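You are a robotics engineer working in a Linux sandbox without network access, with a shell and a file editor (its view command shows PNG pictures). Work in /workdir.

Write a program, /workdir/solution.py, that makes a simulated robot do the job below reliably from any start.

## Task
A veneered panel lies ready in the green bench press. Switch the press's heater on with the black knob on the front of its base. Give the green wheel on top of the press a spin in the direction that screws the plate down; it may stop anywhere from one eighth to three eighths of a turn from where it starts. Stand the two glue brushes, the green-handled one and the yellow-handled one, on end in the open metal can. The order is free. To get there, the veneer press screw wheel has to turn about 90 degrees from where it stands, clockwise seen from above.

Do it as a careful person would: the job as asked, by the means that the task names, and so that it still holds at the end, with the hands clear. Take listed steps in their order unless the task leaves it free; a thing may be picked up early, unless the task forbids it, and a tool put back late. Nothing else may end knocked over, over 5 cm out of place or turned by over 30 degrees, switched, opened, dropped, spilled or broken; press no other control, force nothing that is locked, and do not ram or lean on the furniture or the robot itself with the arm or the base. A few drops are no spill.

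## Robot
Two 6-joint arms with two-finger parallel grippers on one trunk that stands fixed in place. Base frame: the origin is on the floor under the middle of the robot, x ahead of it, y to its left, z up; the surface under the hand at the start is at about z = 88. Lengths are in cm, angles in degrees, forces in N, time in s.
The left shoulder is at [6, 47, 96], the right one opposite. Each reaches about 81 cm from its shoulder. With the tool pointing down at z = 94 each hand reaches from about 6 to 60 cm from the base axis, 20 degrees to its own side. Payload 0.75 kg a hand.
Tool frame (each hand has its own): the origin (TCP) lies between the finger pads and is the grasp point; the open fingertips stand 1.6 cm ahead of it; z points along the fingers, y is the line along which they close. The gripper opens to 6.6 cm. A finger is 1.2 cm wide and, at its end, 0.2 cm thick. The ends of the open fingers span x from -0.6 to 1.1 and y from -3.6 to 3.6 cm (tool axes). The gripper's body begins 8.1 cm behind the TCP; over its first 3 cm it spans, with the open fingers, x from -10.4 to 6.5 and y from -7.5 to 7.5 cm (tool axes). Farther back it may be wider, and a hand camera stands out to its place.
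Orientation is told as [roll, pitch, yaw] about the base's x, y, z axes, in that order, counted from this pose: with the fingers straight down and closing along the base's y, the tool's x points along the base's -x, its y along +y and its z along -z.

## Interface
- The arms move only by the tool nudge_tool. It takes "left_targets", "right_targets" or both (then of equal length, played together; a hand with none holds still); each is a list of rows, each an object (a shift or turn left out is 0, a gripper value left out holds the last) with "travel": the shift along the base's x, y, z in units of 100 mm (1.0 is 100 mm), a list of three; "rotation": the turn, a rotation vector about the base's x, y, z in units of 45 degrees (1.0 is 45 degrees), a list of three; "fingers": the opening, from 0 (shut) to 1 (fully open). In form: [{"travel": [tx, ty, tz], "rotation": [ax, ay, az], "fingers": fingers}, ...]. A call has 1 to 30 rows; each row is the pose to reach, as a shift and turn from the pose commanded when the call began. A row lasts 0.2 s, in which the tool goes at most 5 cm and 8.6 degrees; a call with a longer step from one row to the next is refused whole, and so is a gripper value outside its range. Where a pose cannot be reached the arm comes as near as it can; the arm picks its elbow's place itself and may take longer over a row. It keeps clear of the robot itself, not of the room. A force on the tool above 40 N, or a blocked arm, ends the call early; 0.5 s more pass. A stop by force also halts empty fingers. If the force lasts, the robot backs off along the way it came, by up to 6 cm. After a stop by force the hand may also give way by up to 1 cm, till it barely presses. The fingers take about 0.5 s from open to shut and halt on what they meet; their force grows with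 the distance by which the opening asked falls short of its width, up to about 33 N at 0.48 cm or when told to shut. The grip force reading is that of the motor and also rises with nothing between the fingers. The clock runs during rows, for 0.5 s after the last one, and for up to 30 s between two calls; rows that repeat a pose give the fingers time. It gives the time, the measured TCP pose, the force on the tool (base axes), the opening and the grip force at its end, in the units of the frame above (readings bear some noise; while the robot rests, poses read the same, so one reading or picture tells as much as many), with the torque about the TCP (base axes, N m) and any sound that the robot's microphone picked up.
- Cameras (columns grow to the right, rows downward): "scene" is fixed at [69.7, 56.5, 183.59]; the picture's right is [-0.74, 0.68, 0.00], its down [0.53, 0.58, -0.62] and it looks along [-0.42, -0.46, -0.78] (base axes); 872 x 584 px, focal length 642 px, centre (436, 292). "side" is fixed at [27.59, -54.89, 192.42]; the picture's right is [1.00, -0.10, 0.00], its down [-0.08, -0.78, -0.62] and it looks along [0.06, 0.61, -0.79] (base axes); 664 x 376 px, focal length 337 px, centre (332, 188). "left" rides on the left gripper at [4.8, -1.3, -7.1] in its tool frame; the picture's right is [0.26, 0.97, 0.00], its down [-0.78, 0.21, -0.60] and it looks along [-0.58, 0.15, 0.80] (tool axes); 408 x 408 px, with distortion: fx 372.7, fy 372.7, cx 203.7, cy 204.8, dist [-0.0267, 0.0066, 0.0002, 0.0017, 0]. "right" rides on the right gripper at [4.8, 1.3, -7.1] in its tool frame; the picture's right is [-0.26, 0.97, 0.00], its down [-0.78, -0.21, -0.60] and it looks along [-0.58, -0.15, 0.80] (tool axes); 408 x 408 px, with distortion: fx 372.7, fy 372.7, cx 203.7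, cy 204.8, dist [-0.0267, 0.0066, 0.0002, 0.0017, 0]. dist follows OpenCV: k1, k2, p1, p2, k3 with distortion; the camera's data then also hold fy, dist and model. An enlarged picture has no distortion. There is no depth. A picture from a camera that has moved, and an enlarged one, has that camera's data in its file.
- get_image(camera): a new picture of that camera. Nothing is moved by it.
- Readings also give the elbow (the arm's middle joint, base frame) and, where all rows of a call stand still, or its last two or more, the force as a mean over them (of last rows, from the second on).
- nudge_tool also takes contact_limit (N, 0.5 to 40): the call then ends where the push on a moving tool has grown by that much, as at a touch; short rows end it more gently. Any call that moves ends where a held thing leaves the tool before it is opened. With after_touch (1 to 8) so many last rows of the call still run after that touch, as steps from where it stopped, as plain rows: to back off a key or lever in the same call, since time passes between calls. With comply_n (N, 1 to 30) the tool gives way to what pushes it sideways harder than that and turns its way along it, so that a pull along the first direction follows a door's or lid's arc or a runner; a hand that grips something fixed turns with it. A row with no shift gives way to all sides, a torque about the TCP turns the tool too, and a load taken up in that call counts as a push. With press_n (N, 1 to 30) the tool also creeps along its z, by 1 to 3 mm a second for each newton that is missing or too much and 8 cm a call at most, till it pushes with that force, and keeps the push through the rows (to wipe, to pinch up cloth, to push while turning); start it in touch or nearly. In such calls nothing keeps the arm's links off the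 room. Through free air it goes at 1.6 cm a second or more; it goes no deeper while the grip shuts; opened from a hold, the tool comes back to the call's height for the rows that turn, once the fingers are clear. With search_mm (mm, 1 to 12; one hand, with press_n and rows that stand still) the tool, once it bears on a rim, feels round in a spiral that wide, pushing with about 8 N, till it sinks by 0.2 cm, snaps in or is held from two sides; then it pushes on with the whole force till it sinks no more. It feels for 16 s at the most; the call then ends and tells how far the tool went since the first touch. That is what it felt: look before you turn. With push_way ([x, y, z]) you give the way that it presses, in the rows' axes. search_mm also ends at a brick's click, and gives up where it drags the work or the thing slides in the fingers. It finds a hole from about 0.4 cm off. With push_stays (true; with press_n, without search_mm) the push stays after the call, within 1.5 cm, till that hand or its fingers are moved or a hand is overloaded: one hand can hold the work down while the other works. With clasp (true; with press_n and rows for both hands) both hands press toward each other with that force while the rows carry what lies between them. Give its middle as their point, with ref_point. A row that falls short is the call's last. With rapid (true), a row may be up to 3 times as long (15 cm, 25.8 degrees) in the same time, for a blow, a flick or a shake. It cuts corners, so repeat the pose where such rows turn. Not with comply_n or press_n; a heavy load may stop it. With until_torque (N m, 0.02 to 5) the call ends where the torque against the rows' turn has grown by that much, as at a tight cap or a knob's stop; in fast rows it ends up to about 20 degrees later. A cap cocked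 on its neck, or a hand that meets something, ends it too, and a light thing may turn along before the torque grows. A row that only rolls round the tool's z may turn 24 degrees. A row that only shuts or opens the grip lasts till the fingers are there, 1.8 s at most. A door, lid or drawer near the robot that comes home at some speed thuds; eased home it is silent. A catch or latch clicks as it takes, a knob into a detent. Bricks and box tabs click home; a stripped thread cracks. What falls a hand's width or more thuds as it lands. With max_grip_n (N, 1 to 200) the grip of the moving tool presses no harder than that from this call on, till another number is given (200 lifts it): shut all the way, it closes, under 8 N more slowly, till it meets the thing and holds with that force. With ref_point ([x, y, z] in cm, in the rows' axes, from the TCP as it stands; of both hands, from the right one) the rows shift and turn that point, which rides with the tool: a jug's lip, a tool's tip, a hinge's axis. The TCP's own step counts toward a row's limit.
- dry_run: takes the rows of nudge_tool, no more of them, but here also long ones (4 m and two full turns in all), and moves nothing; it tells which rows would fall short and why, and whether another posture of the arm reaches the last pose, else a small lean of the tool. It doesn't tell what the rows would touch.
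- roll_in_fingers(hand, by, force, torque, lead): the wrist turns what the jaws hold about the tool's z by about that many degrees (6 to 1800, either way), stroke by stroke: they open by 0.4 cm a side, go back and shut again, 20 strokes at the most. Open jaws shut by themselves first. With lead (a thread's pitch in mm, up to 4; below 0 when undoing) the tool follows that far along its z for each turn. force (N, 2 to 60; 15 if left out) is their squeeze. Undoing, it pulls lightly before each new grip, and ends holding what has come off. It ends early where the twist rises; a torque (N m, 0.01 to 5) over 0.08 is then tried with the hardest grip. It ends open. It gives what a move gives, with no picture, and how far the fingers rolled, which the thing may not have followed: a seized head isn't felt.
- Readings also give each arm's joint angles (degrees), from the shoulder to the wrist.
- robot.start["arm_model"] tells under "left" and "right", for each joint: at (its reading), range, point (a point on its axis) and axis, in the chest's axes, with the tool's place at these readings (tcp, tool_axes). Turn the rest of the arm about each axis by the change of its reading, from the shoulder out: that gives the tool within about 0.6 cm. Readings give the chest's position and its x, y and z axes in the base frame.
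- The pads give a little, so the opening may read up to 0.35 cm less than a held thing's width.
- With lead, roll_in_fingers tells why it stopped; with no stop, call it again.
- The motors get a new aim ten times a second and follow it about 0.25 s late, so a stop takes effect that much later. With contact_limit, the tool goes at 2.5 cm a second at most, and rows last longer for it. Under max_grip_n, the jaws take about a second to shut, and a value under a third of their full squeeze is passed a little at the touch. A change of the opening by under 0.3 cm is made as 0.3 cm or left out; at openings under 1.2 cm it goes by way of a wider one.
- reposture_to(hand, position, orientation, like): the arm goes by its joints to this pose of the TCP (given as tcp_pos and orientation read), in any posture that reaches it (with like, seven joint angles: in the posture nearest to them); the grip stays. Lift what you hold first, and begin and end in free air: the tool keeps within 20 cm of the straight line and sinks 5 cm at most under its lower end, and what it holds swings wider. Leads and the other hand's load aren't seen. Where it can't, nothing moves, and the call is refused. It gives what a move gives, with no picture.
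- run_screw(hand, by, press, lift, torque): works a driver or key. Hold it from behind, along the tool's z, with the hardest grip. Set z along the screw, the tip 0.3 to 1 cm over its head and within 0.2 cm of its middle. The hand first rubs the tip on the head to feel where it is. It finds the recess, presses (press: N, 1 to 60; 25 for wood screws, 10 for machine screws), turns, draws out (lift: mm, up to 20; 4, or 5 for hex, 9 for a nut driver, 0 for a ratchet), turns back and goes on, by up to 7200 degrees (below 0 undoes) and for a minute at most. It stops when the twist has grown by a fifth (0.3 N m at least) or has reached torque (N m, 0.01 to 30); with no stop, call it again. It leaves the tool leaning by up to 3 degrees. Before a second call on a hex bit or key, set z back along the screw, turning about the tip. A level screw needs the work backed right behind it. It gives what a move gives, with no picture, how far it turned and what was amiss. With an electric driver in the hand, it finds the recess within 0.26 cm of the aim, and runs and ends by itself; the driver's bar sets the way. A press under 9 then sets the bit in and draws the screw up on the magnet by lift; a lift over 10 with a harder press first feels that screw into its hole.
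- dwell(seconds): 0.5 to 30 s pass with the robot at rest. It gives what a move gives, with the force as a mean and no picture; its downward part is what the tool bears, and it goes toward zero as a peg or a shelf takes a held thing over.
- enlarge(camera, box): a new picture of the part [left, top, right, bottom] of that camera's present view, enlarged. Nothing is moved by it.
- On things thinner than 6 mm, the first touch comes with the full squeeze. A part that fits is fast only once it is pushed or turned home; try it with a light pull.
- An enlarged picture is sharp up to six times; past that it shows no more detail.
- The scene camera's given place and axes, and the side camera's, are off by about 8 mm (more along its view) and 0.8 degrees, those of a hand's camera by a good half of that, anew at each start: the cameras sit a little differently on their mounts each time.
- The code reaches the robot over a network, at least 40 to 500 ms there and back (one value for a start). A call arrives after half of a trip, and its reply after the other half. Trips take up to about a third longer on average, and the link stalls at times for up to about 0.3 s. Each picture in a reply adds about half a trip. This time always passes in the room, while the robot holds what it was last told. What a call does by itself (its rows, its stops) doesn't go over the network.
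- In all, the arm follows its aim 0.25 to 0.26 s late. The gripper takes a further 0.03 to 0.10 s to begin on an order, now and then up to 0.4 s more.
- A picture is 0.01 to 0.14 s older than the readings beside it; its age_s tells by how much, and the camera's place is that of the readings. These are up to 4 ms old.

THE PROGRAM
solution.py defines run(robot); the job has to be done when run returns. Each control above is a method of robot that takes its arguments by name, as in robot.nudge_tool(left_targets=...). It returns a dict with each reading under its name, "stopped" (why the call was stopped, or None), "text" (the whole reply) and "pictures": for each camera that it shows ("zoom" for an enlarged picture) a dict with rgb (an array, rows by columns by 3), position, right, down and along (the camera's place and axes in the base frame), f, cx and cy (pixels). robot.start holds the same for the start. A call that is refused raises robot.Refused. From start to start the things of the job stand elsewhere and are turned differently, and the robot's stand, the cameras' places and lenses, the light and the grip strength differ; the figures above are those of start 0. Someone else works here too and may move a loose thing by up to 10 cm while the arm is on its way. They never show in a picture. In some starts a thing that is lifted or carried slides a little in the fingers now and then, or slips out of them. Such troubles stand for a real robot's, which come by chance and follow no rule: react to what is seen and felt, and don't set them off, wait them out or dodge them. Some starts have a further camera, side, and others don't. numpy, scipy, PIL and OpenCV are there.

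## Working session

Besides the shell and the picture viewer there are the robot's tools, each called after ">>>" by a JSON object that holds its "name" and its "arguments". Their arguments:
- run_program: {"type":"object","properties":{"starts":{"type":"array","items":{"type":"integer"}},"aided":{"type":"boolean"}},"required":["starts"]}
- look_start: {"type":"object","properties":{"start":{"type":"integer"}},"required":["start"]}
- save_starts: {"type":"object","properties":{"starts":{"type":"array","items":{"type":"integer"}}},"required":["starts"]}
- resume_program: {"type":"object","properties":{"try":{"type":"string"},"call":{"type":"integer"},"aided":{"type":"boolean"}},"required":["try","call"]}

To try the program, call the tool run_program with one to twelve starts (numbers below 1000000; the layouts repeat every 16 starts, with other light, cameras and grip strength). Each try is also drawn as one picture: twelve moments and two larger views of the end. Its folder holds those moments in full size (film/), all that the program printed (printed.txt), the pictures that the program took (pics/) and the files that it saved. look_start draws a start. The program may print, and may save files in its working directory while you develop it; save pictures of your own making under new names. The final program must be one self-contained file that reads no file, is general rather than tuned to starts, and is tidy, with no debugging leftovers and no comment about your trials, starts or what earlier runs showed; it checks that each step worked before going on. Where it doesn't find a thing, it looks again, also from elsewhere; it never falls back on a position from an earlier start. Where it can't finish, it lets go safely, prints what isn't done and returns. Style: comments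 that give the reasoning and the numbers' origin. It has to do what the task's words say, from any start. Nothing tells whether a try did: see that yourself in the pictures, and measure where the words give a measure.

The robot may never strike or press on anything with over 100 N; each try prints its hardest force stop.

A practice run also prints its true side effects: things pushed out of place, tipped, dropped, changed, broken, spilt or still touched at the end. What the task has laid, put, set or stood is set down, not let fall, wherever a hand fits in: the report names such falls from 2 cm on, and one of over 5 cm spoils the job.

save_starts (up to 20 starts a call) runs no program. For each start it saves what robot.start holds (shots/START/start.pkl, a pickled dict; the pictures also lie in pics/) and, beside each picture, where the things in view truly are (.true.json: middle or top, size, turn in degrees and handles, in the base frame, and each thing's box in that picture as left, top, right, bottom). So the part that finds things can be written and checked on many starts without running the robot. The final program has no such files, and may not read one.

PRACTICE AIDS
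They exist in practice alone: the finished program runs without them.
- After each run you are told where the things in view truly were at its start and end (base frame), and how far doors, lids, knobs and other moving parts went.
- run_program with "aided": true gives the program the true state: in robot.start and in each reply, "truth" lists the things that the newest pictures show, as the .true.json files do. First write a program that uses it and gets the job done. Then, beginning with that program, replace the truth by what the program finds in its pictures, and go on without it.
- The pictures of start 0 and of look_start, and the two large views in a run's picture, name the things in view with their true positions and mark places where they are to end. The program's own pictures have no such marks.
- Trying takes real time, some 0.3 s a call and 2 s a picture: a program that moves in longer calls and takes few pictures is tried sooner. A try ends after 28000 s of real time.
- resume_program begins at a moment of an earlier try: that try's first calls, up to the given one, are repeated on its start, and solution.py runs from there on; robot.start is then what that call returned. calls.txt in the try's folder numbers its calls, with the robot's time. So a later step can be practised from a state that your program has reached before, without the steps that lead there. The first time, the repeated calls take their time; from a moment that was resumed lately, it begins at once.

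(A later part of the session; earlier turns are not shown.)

>>> {"name": "run_program", "arguments": {"starts": [160,161,162,163,164,165,166,167]}}

```text
start 160: the program ran to its end; ended at 250 s after 146 calls; force stops 0; side effects: none; picture: runs/035_start160/film.png
truly, at the start (base frame, cm): veneer press heater switch middle [46.8, 36.0, 91.6], turned to -0.0 degrees (shut 0.0, open 90.0); veneer press screw wheel middle [62.7, 23.0, 122.3], turned to 0.0 degrees (shut 0.0, open 1800.0); glue brush middle [33.9, -11.6, 88.6], turned 105.0 degrees; boiler can middle [45.0, -8.0, 93.5], turned 0.0 degrees; hide glue brush middle [35.7, -27.2, 88.6], turned 7.0 degrees; glue rag middle [35.3, -44.7, 88.3], its own corners [[26.9, -52.5, 88.4], [42.6, -53.0, 88.3], [43.4, -37.3, 88.3], [27.7, -36.8, 88.4]], 100% lying open; brad tacker trigger middle [60.8, -67.0, 104.3], slid to -0.0 (shut 0.0, open 0.4); veneer press platen middle [63.0, 23.0, 103.2], slid to 0.0 (shut 0.0, open 4.0); brad tacker safety nose middle [57.6, -67.0, 89.1], slid to -0.0 (shut 0.0, open 0.4); tack cloth middle [36.2, 73.3, 80.3], its own corners [[28.6, 63.9, 80.4], [45.2, 65.7, 80.4], [43.6, 82.3, 80.3], [27.0, 80.5, 80.4]], 100% lying open
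truly, at the end (base frame, cm): veneer press heater switch middle [46.8, 36.0, 91.6], turned to 90.0 degrees (shut 0.0, open 90.0); veneer press screw wheel middle [63.0, 23.3, 122.3], turned to 85.9 degrees (shut 0.0, open 1800.0); glue brush middle [40.4, -8.1, 98.0], turned -4.0 degrees; boiler can middle [44.7, -7.9, 93.5], turned 2.0 degrees; hide glue brush middle [35.7, -27.2, 88.6], turned 7.0 degrees; glue rag middle [35.3, -44.7, 88.3], its own corners [[26.9, -52.5, 88.4], [42.6, -53.0, 88.3], [43.4, -37.3, 88.3], [27.7, -36.8, 88.4]], 100% lying open; brad tacker trigger middle [60.8, -67.0, 104.3], slid to -0.0 (shut 0.0, open 0.4); veneer press platen middle [63.0, 23.0, 103.0], slid to 0.19 (shut 0.0, open 4.0); brad tacker safety nose middle [57.6, -67.0, 89.1], slid to -0.0 (shut 0.0, open 0.4)
truly, parts that move: veneer press heater switch turns from 0 (shut) to 90 (open) degrees: -0 at the start, -0 to 90 on the way, 90 at the end; veneer press screw wheel turns from 0 (shut) to 1800 (open) degrees: 0 at the start, 0 to 85.9 on the way, 85.9 at the end; brad tacker trigger slides from 0 (shut) to 4 (open) mm: -0 at the start, -0 to -0 on the way, -0 at the end; veneer press platen slides from 0 (shut) to 40 (open) mm: 0 at the start, 0 to 1.9 on the way, 1.9 at the end; brad tacker safety nose slides from 0 (shut) to 4 (open) mm: -0 at the start, -0 to -0 on the way, -0 at the end; knob drawer slides from 0 (shut) to 306 (open) mm: 0 at the start, 0 to 0 on the way, 0 at the end; glide drawer slides from 0 (shut) to 306 (open) mm: 0 at the start, 0 to 0 on the way, 0 at the end
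Trouble in standing the yellow brush in the can: it does not lie where it was seen
Trouble in standing the yellow brush in the can: it does not lie where it was seen
Trouble in standing the yellow brush in the can: it does not lie where it was seen
Trouble in standing the yellow brush in the can: it does not lie where it was seen
Trouble in standing the yellow brush in the can: it does not lie where it was seen
Trouble in standing the yellow brush in the can: it does not lie where it was seen
Trouble in standing the yellow brush in the can: it does not lie where it was seen
Trouble in standing the yellow brush in the can: it does not lie where it was seen
Not done: standing the yellow brush in the can

start 161: the program ran to its end; ended at 265 s after 174 calls; force stops 0; side effects: none; picture: runs/035_start161/film.png
truly, at the start (base frame, cm): veneer press heater switch middle [56.8, 36.0, 91.6], turned to -0.0 degrees (shut 0.0, open 90.0); veneer press screw wheel middle [72.7, 23.0, 122.3], turned to 0.0 degrees (shut 0.0, open 1800.0); glue brush middle [46.8, -18.6, 88.6], turned 13.0 degrees; boiler can middle [48.0, 0.4, 93.5], turned -1.0 degrees; hide glue brush middle [52.8, -30.4, 88.6], turned 178.0 degrees; glue rag middle [45.3, -44.7, 88.3], its own corners [[36.9, -52.5, 88.4], [52.6, -53.0, 88.3], [53.4, -37.3, 88.3], [37.7, -36.8, 88.4]], 100% lying open
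truly, at the end (base frame, cm): veneer press heater switch middle [56.8, 36.0, 91.6], turned to 88.7 degrees (shut 0.0, open 90.0); veneer press screw wheel middle [73.0, 23.3, 122.3], turned to 83.2 degrees (shut 0.0, open 1800.0); glue brush middle [48.3, -2.0, 96.2], turned 41.0 degrees; boiler can middle [50.3, -1.1, 93.5], turned -13.0 degrees; hide glue brush middle [53.1, -4.4, 98.0], turned -65.0 degrees; glue rag middle [45.3, -44.7, 88.3], its own corners [[36.9, -52.5, 88.4], [52.6, -53.0, 88.3], [53.4, -37.3, 88.3], [37.7, -36.8, 88.4]], 100% lying open
truly, parts that move: veneer press heater switch turns from 0 (shut) to 90 (open) degrees: -0 at the start, -0 to 88.7 on the way, 88.7 at the end; veneer press screw wheel turns from 0 (shut) to 1800 (open) degrees: 0 at the start, 0 to 83.2 on the way, 83.2 at the end; veneer press platen slides from 0 (shut) to 40 (open) mm: 0 at the start, 0 to 1.8 on the way, 1.8 at the end; knob drawer slides from 0 (shut) to 306 (open) mm: 0 at the start, 0 to 0 on the way, 0 at the end; glide drawer slides from 0 (shut) to 306 (open) mm: 0 at the start, 0 to 0 on the way, 0 at the end; clamp cupboard door turns from 0 (shut) to 100 (open) degrees: 0 at the start, 0 to 0 on the way, 0 at the end; brad tacker safety nose slides from 0 (shut) to 4 (open) mm: -0 at the start, -0 to -0 on the way, -0 at the end
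Trouble in standing the green brush in the can: stopped in row 7 (right hand): the held thing left the tool; the commanded pose is now the measured one
Trouble in standing the yellow brush in the can: it does not lie where it was seen
The whole job is done.

start 162: the program ran to its end; ended at 227 s after 130 calls; force stops 0; side effects: none; picture: runs/035_start162/film.png
truly, at the start (base frame, cm): veneer press heater switch middle [56.8, 36.0, 91.6], turned to -0.0 degrees (shut 0.0, open 90.0); veneer press screw wheel middle [72.7, 23.0, 122.3], turned to 0.0 degrees (shut 0.0, open 1800.0); glue brush middle [49.5, -16.2, 88.6], turned 153.0 degrees; boiler can middle [47.4, -0.9, 93.5], turned -84.0 degrees; hide glue brush middle [53.1, -27.0, 88.6], turned 178.0 degrees; glue rag middle [45.3, -44.7, 88.3], its own corners [[36.9, -52.5, 88.4], [52.6, -53.0, 88.3], [53.4, -37.3, 88.3], [37.7, -36.8, 88.4]], 100% lying open
truly, at the end (base frame, cm): veneer press heater switch middle [56.8, 36.0, 91.6], turned to 90.0 degrees (shut 0.0, open 90.0); veneer press screw wheel middle [73.0, 23.3, 122.3], turned to 81.8 degrees (shut 0.0, open 1800.0); glue brush middle [43.6, -0.3, 98.0], turned -160.0 degrees; boiler can middle [47.8, -0.9, 93.5], turned -86.0 degrees; hide glue brush middle [52.2, -2.1, 98.2], turned -23.0 degrees; glue rag middle [45.3, -44.7, 88.3], its own corners [[36.9, -52.5, 88.4], [52.6, -53.0, 88.3], [53.4, -37.3, 88.3], [37.7, -36.8, 88.4]], 100% lying open
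truly, parts that move: veneer press heater switch turns from 0 (shut) to 90 (open) degrees: -0 at the start, -0 to 90 on the way, 90 at the end; veneer press screw wheel turns from 0 (shut) to 1800 (open) degrees: 0 at the start, 0 to 81.8 on the way, 81.8 at the end; veneer press platen slides from 0 (shut) to 40 (open) mm: 0 at the start, 0 to 1.8 on the way, 1.8 at the end; brad tacker safety nose slides from 0 (shut) to 4 (open) mm: -0 at the start, -0 to -0 on the way, -0 at the end
The whole job is done.

start 163: the program ran to its end; ended at 689 s after 417 calls; force stops 7, the hardest at 40 N; side effects: boiler can was pushed out of place; picture: runs/035_start163/film.png
truly, at the start (base frame, cm): veneer press heater switch middle [46.8, 36.0, 91.6], turned to -0.0 degrees (shut 0.0, open 90.0); veneer press screw wheel middle [62.7, 23.0, 122.3], turned to 0.0 degrees (shut 0.0, open 1800.0); glue brush middle [36.0, -22.6, 88.6], turned 10.0 degrees; boiler can middle [33.8, -4.3, 93.5], turned 84.0 degrees; hide glue brush middle [45.5, -28.5, 88.6], turned 3.0 degrees; glue rag middle [35.3, -44.7, 88.3], its own corners [[26.9, -52.5, 88.4], [42.6, -53.0, 88.3], [43.4, -37.3, 88.3], [27.7, -36.8, 88.4]], 100% lying open; brad tacker trigger middle [60.8, -67.0, 104.3], slid to -0.0 (shut 0.0, open 0.4); veneer press platen middle [63.0, 23.0, 103.2], slid to 0.0 (shut 0.0, open 4.0); brad tacker safety nose middle [57.6, -67.0, 89.1], slid to -0.0 (shut 0.0, open 0.4); tack cloth middle [36.2, 73.3, 80.3], its own corners [[28.6, 63.9, 80.4], [45.2, 65.7, 80.4], [43.6, 82.3, 80.3], [27.0, 80.5, 80.4]], 100% lying open; laid-up veneer panel middle [63.0, 23.0, 97.4], turned 0.0 degrees
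truly, at the end (base frame, cm): veneer press heater switch middle [46.8, 36.0, 91.6], turned to 90.0 degrees (shut 0.0, open 90.0); veneer press screw wheel middle [63.0, 23.3, 122.3], turned to 90.9 degrees (shut 0.0, open 1800.0); glue brush middle [40.2, -23.7, 96.6], turned 14.0 degrees; boiler can middle [42.0, -21.2, 93.5], turned 9.0 degrees; hide glue brush middle [45.9, -29.4, 88.9], turned 11.0 degrees; glue rag middle [35.3, -44.7, 88.3], its own corners [[26.9, -52.5, 88.4], [42.6, -53.0, 88.3], [43.4, -37.3, 88.3], [27.7, -36.8, 88.4]], 100% lying open; brad tacker trigger middle [60.8, -67.0, 104.3], slid to -0.0 (shut 0.0, open 0.4); veneer press platen middle [63.0, 23.0, 103.0], slid to 0.2 (shut 0.0, open 4.0); brad tacker safety nose middle [57.6, -67.0, 89.1], slid to -0.0 (shut 0.0, open 0.4)
truly, parts that move: veneer press heater switch turns from 0 (shut) to 90 (open) degrees: -0 at the start, -0 to 90 on the way, 90 at the end; veneer press screw wheel turns from 0 (shut) to 1800 (open) degrees: 0 at the start, 0 to 90.9 on the way, 90.9 at the end; brad tacker trigger slides from 0 (shut) to 4 (open) mm: -0 at the start, -0 to -0 on the way, -0 at the end; veneer press platen slides from 0 (shut) to 40 (open) mm: 0 at the start, 0 to 2 on the way, 2 at the end; brad tacker safety nose slides from 0 (shut) to 4 (open) mm: -0 at the start, -0 to -0 on the way, -0 at the end; knob drawer slides from 0 (shut) to 306 (open) mm: 0 at the start, 0 to 0 on the way, 0 at the end; glide drawer slides from 0 (shut) to 306 (open) mm: 0 at the start, 0 to 0 on the way, 0 at the end; clamp cupboard door turns from 0 (shut) to 100 (open) degrees: 0 at the start, 0 to 0 on the way, 0 at the end
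Trouble in standing the green brush in the can: it does not lie where it was seen
Trouble in standing the green brush in the can: it cannot be brought into the can
Trouble in standing the green brush in the can: it is not seen on the bench
Trouble in standing the green brush in the can: it is not seen on the bench
Trouble in standing the yellow brush in the can: the fingers missed it
Trouble in standing the yellow brush in the can: stopped in row 5 (right hand): the force on the tool passed its limit at 40 N (the readings are from after the stop); the commanded pose is now the measured one
Trouble in standing the yellow brush in the can: stopped in row 5 (right hand): the force on the tool passed its limit at 40 N (the readings are from after the stop); the commanded pose is now the measured one
Trouble in standing the yellow brush in the can: stopped in row 5 (right hand): the force on the tool passed its limit at 40 N (the readings are from after the stop); the commanded pose is now the measured one
Trouble in standing the green brush in the can: it is not seen on the bench
Trouble in standing the green brush in the can: it is not seen on the bench
Trouble in standing the green brush in the can: it is not seen on the bench
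Trouble in standing the green brush in the can: it is not seen on the bench
Trouble in standing the yellow brush in the can: stopped in row 5 (right hand): the force on the tool passed its limit at 40 N (the readings are from after the stop); the commanded pose is now the measured one
Trouble in standing the yellow brush in the can: stopped in row 5 (right hand): the force on the tool passed its limit at 40 N (the readings are from after the stop); the commanded pose is now the measured one
Trouble in standing the yellow brush in the can: stopped in row 5 (right hand): the force on the tool passed its limit at 40 N (the readings are from after the stop); the commanded pose is now the measured one
Trouble in standing the yellow brush in the can: stopped in row 5 (right hand): the force on the tool passed its limit at 40 N (the readings are from after the stop); the commanded pose is now the measured one
Not done: standing the green brush in the can, standing the yellow brush in the can

start 164: the program ran to its end; ended at 261 s after 163 calls; force stops 0; side effects: none; picture: runs/035_start164/film.png
truly, at the start (base frame, cm): veneer press heater switch middle [46.8, 36.0, 91.6], turned to -0.0 degrees (shut 0.0, open 90.0); veneer press screw wheel middle [62.7, 23.0, 122.3], turned to 0.0 degrees (shut 0.0, open 1800.0); glue brush middle [45.3, -19.0, 88.6], turned 0.0 degrees; boiler can middle [35.7, -8.0, 93.5], turned 169.0 degrees; hide glue brush middle [38.7, -24.4, 88.6], turned 171.0 degrees; glue rag middle [35.3, -44.7, 88.3], its own corners [[26.9, -52.5, 88.4], [42.6, -53.0, 88.3], [43.4, -37.3, 88.3], [27.7, -36.8, 88.4]], 100% lying open; brad tacker trigger middle [60.8, -67.0, 104.3], slid to -0.0 (shut 0.0, open 0.4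); veneer press platen middle [63.0, 23.0, 103.2], slid to 0.0 (shut 0.0, open 4.0); brad tacker safety nose middle [57.6, -67.0, 89.1], slid to -0.0 (shut 0.0, open 0.4); tack cloth middle [36.2, 73.3, 80.3], its own corners [[28.6, 63.9, 80.4], [45.2, 65.7, 80.4], [43.6, 82.3, 80.3], [27.0, 80.5, 80.4]], 100% lying open; sander battery middle [41.0, -88.0, 101.0], turned -90.0 degrees
truly, at the end (base frame, cm): veneer press heater switch middle [46.8, 36.0, 91.6], turned to 88.4 degrees (shut 0.0, open 90.0); veneer press screw wheel middle [63.0, 23.3, 122.3], turned to 88.5 degrees (shut 0.0, open 1800.0); glue brush middle [35.0, -5.8, 96.1], turned 102.0 degrees; boiler can middle [34.7, -8.0, 93.5], turned 155.0 degrees; hide glue brush middle [31.9, -6.1, 96.9], turned 125.0 degrees; glue rag middle [35.3, -44.7, 88.3], its own corners [[26.9, -52.5, 88.4], [42.6, -53.0, 88.3], [43.4, -37.3, 88.3], [27.7, -36.8, 88.4]], 100% lying open; brad tacker trigger middle [60.8, -67.0, 104.3], slid to -0.0 (shut 0.0, open 0.4); veneer press platen middle [63.0, 23.0, 103.0], slid to 0.2 (shut 0.0, open 4.0); brad tacker safety nose middle [57.6, -67.0, 89.1], slid to -0.0 (shut 0.0, open 0.4); laid-up veneer panel middle [63.0, 23.0, 97.4], turned 0.0 degrees; sander battery middle [41.0, -88.0, 101.0], turned -90.0 degrees
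truly, parts that move: veneer press heater switch turns from 0 (shut) to 90 (open) degrees: -0 at the start, -0 to 88.6 on the way, 88.4 at the end; veneer press screw wheel turns from 0 (shut) to 1800 (open) degrees: 0 at the start, 0 to 88.5 on the way, 88.5 at the end; brad tacker trigger slides from 0 (shut) to 4 (open) mm: -0 at the start, -0 to -0 on the way, -0 at the end; veneer press platen slides from 0 (shut) to 40 (open) mm: 0 at the start, 0 to 2 on the way, 2 at the end; brad tacker safety nose slides from 0 (shut) to 4 (open) mm: -0 at the start, -0 to -0 on the way, -0 at the end
Trouble in standing the yellow brush in the can: it does not lie where it was seen
Trouble in standing the yellow brush in the can: it does not lie where it was seen
Trouble in standing the yellow brush in the can: it does not lie where it was seen
The whole job is done.

start 165: the program ran to its end; ended at 238 s after 131 calls; force stops 0; side effects: none; picture: runs/035_start165/film.png
truly, at the start (base frame, cm): veneer press heater switch middle [51.8, 41.0, 91.6], turned to -0.0 degrees (shut 0.0, open 90.0); veneer press screw wheel middle [67.7, 28.0, 122.3], turned to 0.0 degrees (shut 0.0, open 1800.0); glue brush middle [45.0, -15.2, 88.6], turned -28.0 degrees; boiler can middle [43.2, 2.0, 93.5], turned -173.0 degrees; hide glue brush middle [52.2, -32.2, 88.6], turned -93.0 degrees; glue rag middle [40.3, -39.7, 88.3], its own corners [[31.9, -47.5, 88.4], [47.6, -48.0, 88.3], [48.4, -32.3, 88.3], [32.7, -31.8, 88.4]], 100% lying open; brad tacker trigger middle [65.8, -62.0, 104.3], slid to -0.0 (shut 0.0, open 0.4); sander battery middle [46.0, -83.0, 101.0], turned -90.0 degrees; veneer press platen middle [68.0, 28.0, 103.2], slid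 to 0.0 (shut 0.0, open 4.0); brad tacker safety nose middle [62.6, -62.0, 89.1], slid to -0.0 (shut 0.0, open 0.4)
truly, at the end (base frame, cm): veneer press heater switch middle [51.8, 41.0, 91.6], turned to 89.4 degrees (shut 0.0, open 90.0); veneer press screw wheel middle [68.0, 28.3, 122.3], turned to 90.6 degrees (shut 0.0, open 1800.0); glue brush middle [38.8, 1.6, 98.0], turned 8.0 degrees; boiler can middle [43.2, 2.0, 93.5], turned -173.0 degrees; hide glue brush middle [47.5, 1.1, 98.1], turned -22.0 degrees; glue rag middle [40.3, -39.7, 88.3], its own corners [[31.9, -47.5, 88.4], [47.6, -48.0, 88.3], [48.4, -32.3, 88.3], [32.7, -31.8, 88.4]], 100% lying open; brad tacker trigger middle [65.8, -62.0, 104.3], slid to -0.0 (shut 0.0, open 0.4); sander battery middle [46.0, -83.0, 101.0], turned -90.0 degrees; veneer press platen middle [68.0, 28.0, 103.0], slid to 0.2 (shut 0.0, open 4.0)
truly, parts that move: veneer press heater switch turns from 0 (shut) to 90 (open) degrees: -0 at the start, -0 to 89.4 on the way, 89.4 at the end; veneer press screw wheel turns from 0 (shut) to 1800 (open) degrees: 0 at the start, 0 to 90.6 on the way, 90.6 at the end; brad tacker trigger slides from 0 (shut) to 4 (open) mm: -0 at the start, -0 to -0 on the way, -0 at the end; veneer press platen slides from 0 (shut) to 40 (open) mm: 0 at the start, 0 to 2 on the way, 2 at the end; brad tacker safety nose slides from 0 (shut) to 4 (open) mm: -0 at the start, -0 to -0 on the way, -0 at the end; palm sander pad turns from 0 (shut) to 360 (open) degrees: -0 at the start, -0 to -0 on the way, -0 at the end
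The whole job is done.

start 166: the program ran to its end; ended at 236 s after 140 calls; force stops 0; side effects: none; picture: runs/035_start166/film.png
truly, at the start (base frame, cm): veneer press heater switch middle [51.8, 31.0, 91.6], turned to -0.0 degrees (shut 0.0, open 90.0); veneer press screw wheel middle [67.7, 18.0, 122.3], turned to 0.0 degrees (shut 0.0, open 1800.0); glue brush middle [50.3, -24.0, 88.6], turned 0.0 degrees; boiler can middle [47.8, -13.3, 93.5], turned 0.0 degrees; hide glue brush middle [41.7, -32.8, 88.6], turned 160.0 degrees; glue rag middle [40.3, -49.7, 88.3], its own corners [[31.9, -57.5, 88.4], [47.6, -58.0, 88.3], [48.4, -42.3, 88.3], [32.7, -41.8, 88.4]], 100% lying open; tack cloth middle [41.2, 68.3, 80.3], its own corners [[33.6, 58.9, 80.4], [50.2, 60.7, 80.4], [48.6, 77.3, 80.3], [32.0, 75.5, 80.4]], 100% lying open
truly, at the end (base frame, cm): veneer press heater switch middle [51.8, 31.0, 91.6], turned to 90.0 degrees (shut 0.0, open 90.0); veneer press screw wheel middle [68.0, 18.3, 122.3], turned to 92.7 degrees (shut 0.0, open 1800.0); glue brush middle [43.7, -10.4, 98.1], turned -33.0 degrees; boiler can middle [47.4, -12.8, 93.5], turned 4.0 degrees; hide glue brush middle [51.8, -12.4, 98.1], turned -7.0 degrees; glue rag middle [40.3, -49.7, 88.3], its own corners [[31.9, -57.5, 88.4], [47.6, -58.0, 88.3], [48.4, -42.3, 88.3], [32.7, -41.8, 88.4]], 100% lying open; tack cloth middle [41.2, 68.3, 80.3], its own corners [[33.6, 58.9, 80.4], [50.2, 60.7, 80.4], [48.6, 77.3, 80.3], [32.0, 75.5, 80.4]], 100% lying open
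truly, parts that move: veneer press heater switch turns from 0 (shut) to 90 (open) degrees: -0 at the start, -0 to 90 on the way, 90 at the end; veneer press screw wheel turns from 0 (shut) to 1800 (open) degrees: 0 at the start, 0 to 92.7 on the way, 92.7 at the end; veneer press platen slides from 0 (shut) to 40 (open) mm: 0 at the start, 0 to 2.1 on the way, 2.1 at the end
Trouble in standing the green brush in the can: it does not lie where it was seen
The whole job is done.

start 167: the program ran to its end; ended at 282 s after 182 calls; force stops 0; side effects: none; picture: runs/035_start167/film.png
truly, at the start (base frame, cm): veneer press heater switch middle [56.8, 36.0, 91.6], turned to -0.0 degrees (shut 0.0, open 90.0); veneer press screw wheel middle [72.7, 23.0, 122.3], turned to 0.0 degrees (shut 0.0, open 1800.0); glue brush middle [55.3, -19.0, 88.6], turned 0.0 degrees; boiler can middle [42.8, -1.7, 93.5], turned 55.0 degrees; hide glue brush middle [58.7, -28.1, 88.6], turned -169.0 degrees; glue rag middle [45.3, -44.7, 88.3], its own corners [[36.9, -52.5, 88.4], [52.6, -53.0, 88.3], [53.4, -37.3, 88.3], [37.7, -36.8, 88.4]], 100% lying open
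truly, at the end (base frame, cm): veneer press heater switch middle [56.8, 36.0, 91.6], turned to 89.1 degrees (shut 0.0, open 90.0); veneer press screw wheel middle [73.0, 23.3, 122.3], turned to 82.7 degrees (shut 0.0, open 1800.0); glue brush middle [39.9, -4.9, 98.0], turned 21.0 degrees; boiler can middle [43.6, -2.8, 93.5], turned 58.0 degrees; hide glue brush middle [46.3, -6.2, 97.9], turned -65.0 degrees; glue rag middle [45.3, -44.7, 88.3], its own corners [[36.9, -52.5, 88.4], [52.6, -53.0, 88.3], [53.4, -37.3, 88.3], [37.7, -36.8, 88.4]], 100% lying open
truly, parts that move: veneer press heater switch turns from 0 (shut) to 90 (open) degrees: -0 at the start, -0 to 89.2 on the way, 89.1 at the end; veneer press screw wheel turns from 0 (shut) to 1800 (open) degrees: 0 at the start, 0 to 82.7 on the way, 82.7 at the end; veneer press platen slides from 0 (shut) to 40 (open) mm: 0 at the start, 0 to 1.8 on the way, 1.8 at the end; brad tacker trigger slides from 0 (shut) to 4 (open) mm: -0 at the start, -0 to -0 on the way, -0 at the end
Trouble in turning the wheel: it has turned by 56 degrees
Trouble in standing the green brush in the can: it does not lie where it was seen
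Trouble in standing the yellow brush in the can: stopped in row 7 (right hand): the held thing left the tool; the commanded pose is now the measured one
The whole job is done.
```

```bash
cd /workdir; ls; wc -l src/*; cat src/e_brush.py
```

```text
__pycache__
crop.py
ctx.sh
e1.py
e2.py
e3.py
e4.py
e5.py
e6.py
ed.py
ev.sh
final.py
kin.py
lib0.py
lib1.py
m1.png
meas.py
mk.sh
mont.py
my
pics
plan1.py
rel.py
rs_tail.py
runs
shots
sol_024.py
solution.py
src
src_016
src_018
src_024
src_035
start0
summ.py
t1.py
t10.py
t11.py
t12.py
t13.py
t14.py
t15.py
t16.py
t17.py
t18.py
t19.py
t2.py
t20.py
t21.py
t22.py
t23.py
t24.py
t25.py
t26.py
t27.py
t28.py
t29.py
t3.py
t30.py
t31.py
t32.py
t33.py
t4.py
t5.py
t6.py
t7.py
t8.py
t9.py
tile.py
tr.sh
tv.py
vis1.py
vis2.py
vis3.py
  133 src/a_head.py
  417 src/b_vision.py
  301 src/c_arm.py
  224 src/d_job.py
  457 src/e_brush.py
   78 src/z_dev.py
 1610 total
# ------------------------------------------------------------------ planning a brush's move

# A brush is gripped `length` from the end that will be its foot: sign is +1 where that is the
# bristles. The fingers tilt toward the foot, so that they point a little down, not up, once the
# brush is upright; they may also lean sideways, away from something near. The hand comes in
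# along the brush, `slope` cm for each cm down, so that the camera sees all of it.
Grip = namedtuple("Grip", "sign length tilt lean slope")
Placing = namedtuple("Placing", "cost azimuth look hover inside down brush")
GRASP_OPENING = 5.0
LOOK_HEIGHTS, LIFT = (15.0, 7.0, 2.5), 13.0


def grasp_pose(brush, grip, height=0.0):
    """The pose that grips a lying brush, or the one that much higher on the way to it."""
    foot = grip.sign * unit(at_height(brush.way, 0))
    leaning = turn(foot * grip.lean)
    axes = leaning @ tool_axes(azimuth_of(foot), grip.tilt)
    point = brush.centre + grip.sign * brush.way * (BRUSH_LENGTH / 2 - grip.length)
    back = grip.slope * max(0.0, height - LOOK_HEIGHTS[-1])
    return point - axes @ PAD + height * leaning[:, 2] - back * foot, axes


def lift_pose(brush, grip, height):
    """Straight up from the grip, so that a brush that slips falls back to where it lay."""
    return grasp_pose(brush, grip._replace(slope=0), height)


def foot_way(grip):
    """Direction from the pads to the held brush's foot, in the tool frame."""
    return turn(EY * grip.tilt) @ -EX


def held_points(grip):
    along = np.linspace(grip.length - BRUSH_LENGTH, grip.length, 10)[:, None] * foot_way(grip)
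    return (PAD + along[:, None] + lattice((-0.6, 0.6), (-0.9, 0.9), (-0.4, 0.4))).reshape(-1, 3)


def can_look_pose(arm, can, azimuth, grip):
    """A pose with the can in the upper corner of the picture, which a held brush leaves free."""
    sight = np.array([-0.4, 0.22 * arm.mirror, 1.0])
    place, axes = arm.aimed(can, overhand_axes(azimuth, 56), sight, 33)
    lowest = carried((place, axes), held_points(grip))[:, 2].min()
    return place + max(0.0, CAN_TOP + 3 - lowest) * EZ, axes


def plan_placing(arm, room, grip, azimuths=None, shunned=()):
    """The easiest way to stand a brush that is held so, or None.

    The can is slippery: leaning by over 18 degrees, a brush slides until its foot is at the far
    wall, and nearly upright it slides along the rim. So the brush goes in near the middle and
    is then set against the rim, with its foot on the same side, where it leans by 12 degrees.
    """
    hull = hand_points(GRASP_OPENING)
    if azimuths is None:
        swings = np.array([-75, -60, -45, -32, -20, -10, 10, 20, 32, 45, 60, 75])
        azimuths = azimuth_of(room.can - arm.shoulder) + swings
    # Leaning sideways is best, since the opening finger then lowers the brush. Leaning far away
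    # from the hand is the last choice, for fingers that would otherwise have to point upward.
    stands = ((90, 2.5, 0), (-90, 2.5, 0), (45, 2.5, 0.4), (-45, 2.5, 0.4), (0, 2.5, 0.8),
              (135, 2.5, 1), (-135, 2.5, 1), (0, -1.0, 4))
    options = []
    for azimuth in azimuths:
        upright = overhand_axes(azimuth, 90 - grip.tilt)
        look = can_look_pose(arm, room.can, azimuth, grip)
        if (any(abs(azimuth - other) < 15 for other in shunned)
                or room.gap(carried(look, np.concatenate([hull, held_points(grip)]))) < 1.5):
            continue
        for side, foot_out, stand_cost in stands:
            outward = heading(azimuth + side)
            foot = at_height(room.can, CAN_FLOOR) + foot_out * outward
            up = unit(room.can + 4.7 * outward - foot)
            axes = turn(unit(np.cross(EZ, up)) * np.degrees(np.arccos(up[2]))) @ upright
            down = foot + grip.length * up - axes @ PAD, axes
            inside = shifted(down, 3.5 * EZ - 2.0 * outward * (foot_out > 0))
            hover = shifted(inside, (CAN_TOP - CAN_FLOOR + 1.3) * EZ)
            strain = arm.strain(look, hover, down)
            if strain == np.inf:
                continue
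            low, middle, high = (carried(pose, hull) for pose in (down, inside, hover))
            gap = min(room.can_gap(low), low[:, 2].min() - BENCH - 4,
                      room.press_gap(np.concatenate([low, high])) - 2,
                      arm.forearm_gap(room, look, down))
            if gap < 0.7:
                continue
            brush = Brush(foot + BRUSH_LENGTH / 2 * up, -grip.sign * up)
            swept = np.concatenate([brush_points(brush) + pose[0] - down[0]
                                    for pose in (down, inside, shifted(inside, 5 * EZ), hover)])
            hand_gap = room.standing_gap(np.concatenate([low, low - 6 * axes[:, 2], middle]))
            # Its top should stay out of the way to a brush that is still to be taken, and it should
            # not be carried toward the bench's edge, where it could fall to the floor.
            free = min((level_distance(foot + BRUSH_LENGTH * up, other.centre)
                        for other in room.lying.values()), default=np.inf)
            # The can has to be free to give way a little when the brush meets its rim.
            play = room.press_gap((room.can + CAN_RADIUS * outward - 8 * EZ)[None])
            cost = (strain + stand_cost + 1.5 * max(0, 2.5 - gap) + 2 * max(0, 3 - hand_gap)
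                    + 1.5 * max(0, 2.5 - room.standing_gap(swept)) + 0.15 * max(0, 22 - free)
                    + 0.06 * max(0, room.can[0] - look[0][0]) + max(0, 3 - play))
            options.append(Placing(cost, azimuth, look, hover, inside, down, brush))
    return min(options, key=lambda placing: placing.cost, default=None)


def grip_options(arm, room, brush):
    """All grips that the arm reaches and that keep the hand off the things nearby, with costs."""
    hull = hand_points(GRASP_OPENING)
    fingers = len(hull) - len(HAND_BODY)
    # At 14.5 cm the pads lie on the handle or on the ferrule, and stay 4 cm over the can's rim.
    lengths = ((1, 14.5, 0), (-1, 14.5, 0), (1, 16.5, 0.8), (1, 12.5, 1.5), (-1, 12.3, 1.5))
    tilts = ((30, 0), (20, 0.3), (38, 0.6), (10, 0.8), (0, 1.5), (-10, 2.5))
    for sign, length, length_cost in lengths:
        for tilt, tilt_cost in tilts:
            full_slope = np.tan(np.radians(tilt + 7)) + 0.35
            for lean in (0, 10, -10, 20, -20, 28, -28):
                for share, slope_cost in ((1, 0), (0.5, 0.7), (0, 1.5)):
                    grip = Grip(sign, length, tilt, lean, share * full_slope)
                    way_in = [grasp_pose(brush, grip, height) for height in LOOK_HEIGHTS + (0,)]
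                    way_in += [lift_pose(brush, grip, height) for height in (7, LIFT)]
                    strain = arm.strain(*way_in)
                    if strain == np.inf:
                        continue
                    arm_gap = arm.forearm_gap(room, *way_in) - 1
                    way_in += [grasp_pose(brush, grip, height) for height in (11, 4.7)]
                    points = np.array([carried(pose, hull) for pose in way_in])
                    body_gap = points[:, fingers:, 2].min() - BENCH - 1.5
                    points = points.reshape(-1, 3)
                    gap = min(room.gap(points), room.press_gap(points) - 1.5, body_gap, arm_gap,
                              *(gap_to_brush(points, other) + 1.5 for other in room.lying.values()))
                    if gap > 0.3:
                        yield (strain + length_cost + tilt_cost + slope_cost + (lean / 12) ** 2
                               + 2 * max(0, 3 - gap)), grip


def plan_grip(arm, room, brush):
    """The grip that is easiest for taking the brush and standing it together, or None."""
    placings, best = {}, (np.inf, None)
    for cost, grip in sorted(grip_options(arm, room, brush)):
        if cost >= best[0]:
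            break
        key = grip.length, grip.tilt
        if key not in placings:
            placings[key] = plan_placing(arm, room, grip)
        if placings[key] is not None and cost + placings[key].cost < best[0]:
            best = cost + placings[key].cost, grip
    return best[1]


# ------------------------------------------------------------------------------- the brushes

def survey_brush(arm, room, colour, guess):
    """Look at a place from above, and from other sides if need be, for that brush; or None."""
    for swing in (0, 0, 30, -30, 60, -60):
        guess = at_height(guess, BRUSH_Z)
        azimuth = azimuth_of(guess - arm.shoulder) + swing
        pose = arm.view_pose(guess, room, [tool_axes(azimuth, tilt) for tilt in range(0, 61, 10)])
        if pose is None:
            continue
        arm.travel(pose, room, FULLY_OPEN)
        picture = arm.look()
        # Taken from the same picture, the can and the other brush share this brush's error.
        can = find_can(picture, room.can, 12)
        if can is not None:
            room.move_can(can)
        mouth = (room.can if can is None else can) + CAN_RADIUS * heading(np.arange(0, 360, 20.0))
        picture.hide(np.concatenate([mouth, mouth - (CAN_TOP - BENCH) * EZ]))
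        for other in set(HANDLE_HALF) - {colour} - set(room.standing):
            rough, score = spot_brush(picture, other, guess, 20)
            if score > 0.25:
                room.lying[other] = rough
        rough, score = spot_brush(picture, colour, guess, 20)
        if score < 0.2:
            return None
        brush = fit_brush(picture, colour, rough)
        if brush is not None and abs(brush.centre[2] - BRUSH_Z) < 3:
            brush, sureness = pointed_brush(picture, brush)
            if sureness > 0.6 and level_distance(brush.centre, guess) < 12:
                return brush
        guess = rough.centre
    return None


def places_to_look(arm, room, colour):
    """Where the brush was, then where the fixed cameras suggest, then the whole bench."""
    if colour in room.lying:
        yield room.lying.pop(colour).centre
    arm.travel(arm.home, room, FULLY_OPEN)
    pictures = fixed_pictures(arm.robot)
    spot_can(pictures, room)
    hints = [spot_brush(picture, colour, np.array([48.0, -18.0, BRUSH_Z]), 32)
             for picture in pictures.values()]
    for rough, score in sorted(hints, key=lambda hint: -hint[1]):
        if score > 0.2:
            yield rough.centre
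    for reach, azimuths in ((42, (35, 5, 65)), (60, (60, 35, 10))):
        for azimuth in azimuths:
            yield arm.shoulder + reach * heading(arm.mirror * azimuth)


def find_brush(arm, room, colour):
    for guess in places_to_look(arm, room, colour):
        brush = survey_brush(arm, room, colour, guess)
        if brush is not None:
            room.standing.pop(colour, None)
            return brush
    raise Trouble("it is not seen on the bench")


def holds(arm):
    return 0.6 < arm.opening < 2.4  # handles and ferrules are 1.4 to 1.8 cm wide


def see_again(arm, colour, brush, doubt):
    """The brush as the hand sees it now, or None if it lies farther off than doubt explains."""
    picture, rough = arm.look(), brush
    if doubt > 4:  # too far for the outline alone to find its way
        rough = spot_brush(picture, colour, at_height(brush.centre, BRUSH_Z), 8)[0]
        rough = rough if rough.way @ brush.way > 0 else reversed_brush(rough)
    seen = fit_brush(picture, colour, rough)
    if (seen is None or level_distance(seen.centre, brush.centre) > doubt
            or seen.way @ brush.way < np.cos(np.radians(15))):
        return None
    return seen


def pick_brush(arm, room, colour, brush, grip):
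    """Come down on the brush, looking at it all the way, and lift it. Returns the pose over it."""
    arm.travel(grasp_pose(brush, grip, LOOK_HEIGHTS[0]), room, FULLY_OPEN)
    for height, doubt in zip(LOOK_HEIGHTS + (0,), (7.0, 3.5, 2.5, 2.0)):
        if height == 0:
            arm.settle(grasp_pose(brush, grip, 2.0), 0.4)
            arm.feel_down(5.0)
        elif height < LOOK_HEIGHTS[0]:
            arm.go(grasp_pose(brush, grip, height), opening=GRASP_OPENING, step=2.0)
        seen = see_again(arm, colour, brush, doubt)
        if seen is None:
            arm.go(*[grasp_pose(brush, grip, above) for above in LOOK_HEIGHTS[::-1]
                     if above >= height], step=2.0)
            raise Trouble("it does not lie where it was seen")
        brush = seen
    # The lower of the wide open fingers touches first, so the hand sinks again as they narrow.
    # Pressed on the wood in full, the tips could stick there as they slide.
    arm.unload(3)
    arm.set_fingers(2.6)
    arm.feel_down(1.5)
    arm.unload(3)
    arm.set_fingers(0)
    if not holds(arm):
        arm.set_fingers(GRASP_OPENING)
        arm.go(lift_pose(brush, grip, LIFT))
        raise Trouble("the fingers missed it")
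    arm.load = held_points(grip)
    over = shifted(arm.pose, LIFT * EZ)
    arm.go(lift_pose(brush, grip, LIFT), step=1.5)
    return over


def lay_back(arm, room, over):
    """Put the held brush down where it was taken from."""
    arm.travel(over, room)
    arm.settle(over, 0.5)
    arm.feel_down(LIFT + 3)
    arm.unload(6)
    arm.set_fingers(3.0)
    arm.load = NOTHING
    arm.go(over)


def look_past_brush(arm, colour, grip):
    """A picture with the held brush blanked, and the grip with the tilt that it has now.

    The brush can only swing between the pads. The camera looks along it, so the place where the
    handle's colour ends tells the angle, however the brush has slid lengthwise.
    """
    if not holds(arm):
        raise Trouble("it slipped out of the fingers")
    picture = arm.snap()
    tilts = grip.tilt + np.arange(-70.0, 45.0)
    end = [grip.length - (BRUSH_LENGTH - HANDLE_LENGTH) * (grip.sign > 0), 0, HANDLE_HEIGHT / 2]
    points = np.array([PAD - turn(EY * tilt) @ end for tilt in tilts])
    points = points + np.linspace(-0.6, 0.6, 7)[:, None, None] * EY
    shows = (picture.read(colour, carried(arm.pose, points)) > HANDLE_LEVEL[colour]).sum(0) >= 2
    # The stretch without colour has to be long, or a finger's shadow would pass for the end.
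    steps = [shows[k:k + 12].mean() - shows[k - 25:k].mean() for k in range(25, len(tilts) - 12)]
    tilt = tilts[25 + np.argmax(steps)] - 0.5
    # The ferrule's edge is only 8 cm away, and tells the angle less finely than the far butt.
    if max(steps) > 0.75 and abs(tilt - grip.tilt) > (7 if grip.sign > 0 else 0):
        grip = grip._replace(tilt=tilt)
    arm.load = held_points(grip)
    return arm.blanked(picture), grip


def grey_around(picture, place):
    """Whether the inside of the can shows around a place, rather than the bench.

    Red exceeds blue by up to 30 levels in the can, and by 60 or more on the wood.
    """
    wood = picture.read("wood", raster(place, EX, EY, 3.0, 0.25)).ravel()
    return seen_mean(np.sign(42 - wood), 0.03) > -0.2


def lower_into_can(arm, room, colour, grip, placing, sure):
    """Bring the brush's foot to the can's floor; False, and over the can again, if that fails.

    The can may have been moved since the look, so its inside has to show around the foot,
    unless two looks have made sure of its place.
    """
    hover = placing.hover
    arm.travel(hover, room)
    arm.settle(hover, 2.0)
    picture, now = look_past_brush(arm, colour, grip)
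    swung = abs(now.tilt - grip.tilt) > 11  # that moves the foot by half the can's radius
    if swung or not (sure or grey_around(picture, room.can)):
        return False
    # By touch, until the foot is 2 cm or more under the rim.
    on_rim = arm.feel_down(arm.pose[0][2] - hover[0][2] + 6.8)
    if not on_rim and arm.follow([placing.inside], step=1.0):
        picture, _ = look_past_brush(arm, colour, grip)
        if sure or grey_around(picture, at_height(room.can, CAN_FLOOR + 3.5)):
            beside = shifted(placing.down, 3.0 * EZ)
            arm.follow([beside], step=0.5)
            arm.settle(beside, 0.6)
            if arm.feel_down(8.0) and holds(arm):
                return True
    arm.go((at_height(arm.pose[0], hover[0][2]), hover[1]), step=1.5)
    return False


def let_go(arm, up):
    """Lower the brush onto the rim with the opening finger, then draw back from it."""
    arm.unload(6)  # or the hand would sag onto the rim once it no longer bears on the brush
    place, axes = arm.pose
    for opening in (2.2, 3.2, 4.4, 5.5, FULLY_OPEN):
        arm.set_fingers(opening)
    arm.load = NOTHING
    place = place + 1.2 * axes[:, 1] * (axes[:, 1] @ unit(at_height(up, 0)))
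    arm.follow([(place, axes), (place - 2.5 * axes[:, 2], axes)], step=0.5)
    arm.follow([(place - 7 * axes[:, 2] + rise * EZ, axes) for rise in (0, 9)], step=2.0)


def stand_brush(arm, room, colour, grip):
    """Carry the held brush to the can, look at both, and stand it in there."""
    blind, looks = [], 0
    for _ in range(7):
        placing = plan_placing(arm, room, grip, shunned=blind) or plan_placing(arm, room, grip)
        if placing is None:
            raise Trouble("the can is out of reach")
        arm.travel(placing.look, room)
        planned = grip
        picture, grip = look_past_brush(arm, colour, grip)
        can = find_can(picture, room.can, 12)
        if can is None:
            blind.append(placing.azimuth)
            spot_can(fixed_pictures(arm.robot), room)
            looks = 0
            continue
        moved = level_distance(can, room.can)
        room.move_can(can)
        # Only a look from a posture that suits the can's place and the brush's tilt is exact.
        if moved > 4 or abs(grip.tilt - planned.tilt) > 12:
            looks = 0
            continue
        looks = looks + 1 if moved < 1.5 else 1
        placing = plan_placing(arm, room, grip, [placing.azimuth])
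        if placing is not None and lower_into_can(arm, room, colour, grip, placing, looks > 1):
            let_go(arm, -grip.sign * placing.brush.way)
            room.standing[colour] = placing.brush
            return
    raise Trouble("it cannot be brought into the can")


def see_into_can(arm, room):
    """Note which brushes stand in the can; look from other sides while one is missed there."""
    room.seen_standing = set()
    overhand, underhand = (overhand_axes, (40, 50, 60, 70)), (tool_axes, (0, 10, 20))
    for swing, (axes, tilts) in ((20, overhand), (0, underhand), (50, overhand), (-30, underhand)):
        azimuth = azimuth_of(room.can - arm.shoulder) + swing
        pose = arm.view_pose(room.can, room, [axes(azimuth, tilt) for tilt in tilts])
        if pose is None:
            continue
        arm.travel(pose, room, FULLY_OPEN)
        picture = arm.look()
        can = find_can(picture, room.can, 12)
        if can is None:
            spot_can(fixed_pictures(arm.robot), room)
            continue
        room.move_can(can)
        for colour in set(HANDLE_HALF) - room.seen_standing:
            brush = find_standing(picture, colour, can)
            if brush is not None:
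                room.standing[colour] = Brush(brush.centre + room.can - can, brush.way)
                room.seen_standing.add(colour)
                room.lying.pop(colour, None)
        if room.seen_standing == set(room.standing):
            return


def move_brush(arm, room, colour):
    """Stand one brush in the can, unless it has been seen standing there."""
    if colour in room.standing and colour not in room.seen_standing:
        see_into_can(arm, room)
    if colour in room.seen_standing:
        return
    brush = find_brush(arm, room, colour)
    grip = plan_grip(arm, room, brush)
    over = None
    try:
        if grip is None:
            raise Trouble("no grip reaches it")
        over = pick_brush(arm, room, colour, brush, grip)
        stand_brush(arm, room, colour, grip)
    except Trouble:
        room.lying[colour] = brush
        if len(arm.load):
            arm.set_fingers(0)
            if holds(arm):
                lay_back(arm, room, over or shifted(arm.pose, 2 * EZ))
            else:  # it fell under the hand: onto the bench, or into the can
                room.lying[colour] = Brush(at_height(arm.pose[0], BRUSH_Z), brush.way)
                arm.withdraw()
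                see_into_can(arm, room)
        raise
    see_into_can(arm, room)
    if colour not in room.seen_standing:
        raise Trouble("it is not seen standing in the can")


# ------------------------------------------------------------------------------------ the job

def achieved(name, step, tries, arm, room):
    """Try a step until it works, drawing back after each trouble, and park the arm."""
    done = False
    for _ in range(tries):
        try:
            step(arm, room)
            done = True
            break
        except (Trouble, arm.robot.Refused) as trouble:
            print(f"Trouble in {name}: {trouble}")
            arm.withdraw()
    arm.park(room)
    return done


def run(robot):
    left, right, room = Arm(robot, "left"), Arm(robot, "right"), Room()
    if not achieved("finding the press and the can", spot_things, 1, left, room):
        achieved("finding the press and the can", spot_things, 1, right, room)
    done = {}
    for name, step, tries in (("turning the wheel", turn_wheel, 5),
                              ("switching the heater on", switch_heater, 3)):
        done[name] = room.wheel is not None and achieved(name, step, tries, left, room)
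    # The second round finds nothing to do, unless a brush was in the other's way or came out again.
    names = {colour: f"standing the {colour} brush in the can" for colour in HANDLE_HALF}
    for colour in list(names) * 2:
        if room.can is not None and colour not in room.seen_standing:
            achieved(names[colour], functools.partial(move_brush, colour=colour), 4, right, room)
    done.update({name: colour in room.seen_standing for colour, name in names.items()})
    undone = [name for name in done if not done[name]]
    print("Not done: " + ", ".join(undone) if undone else "The whole job is done.")
```

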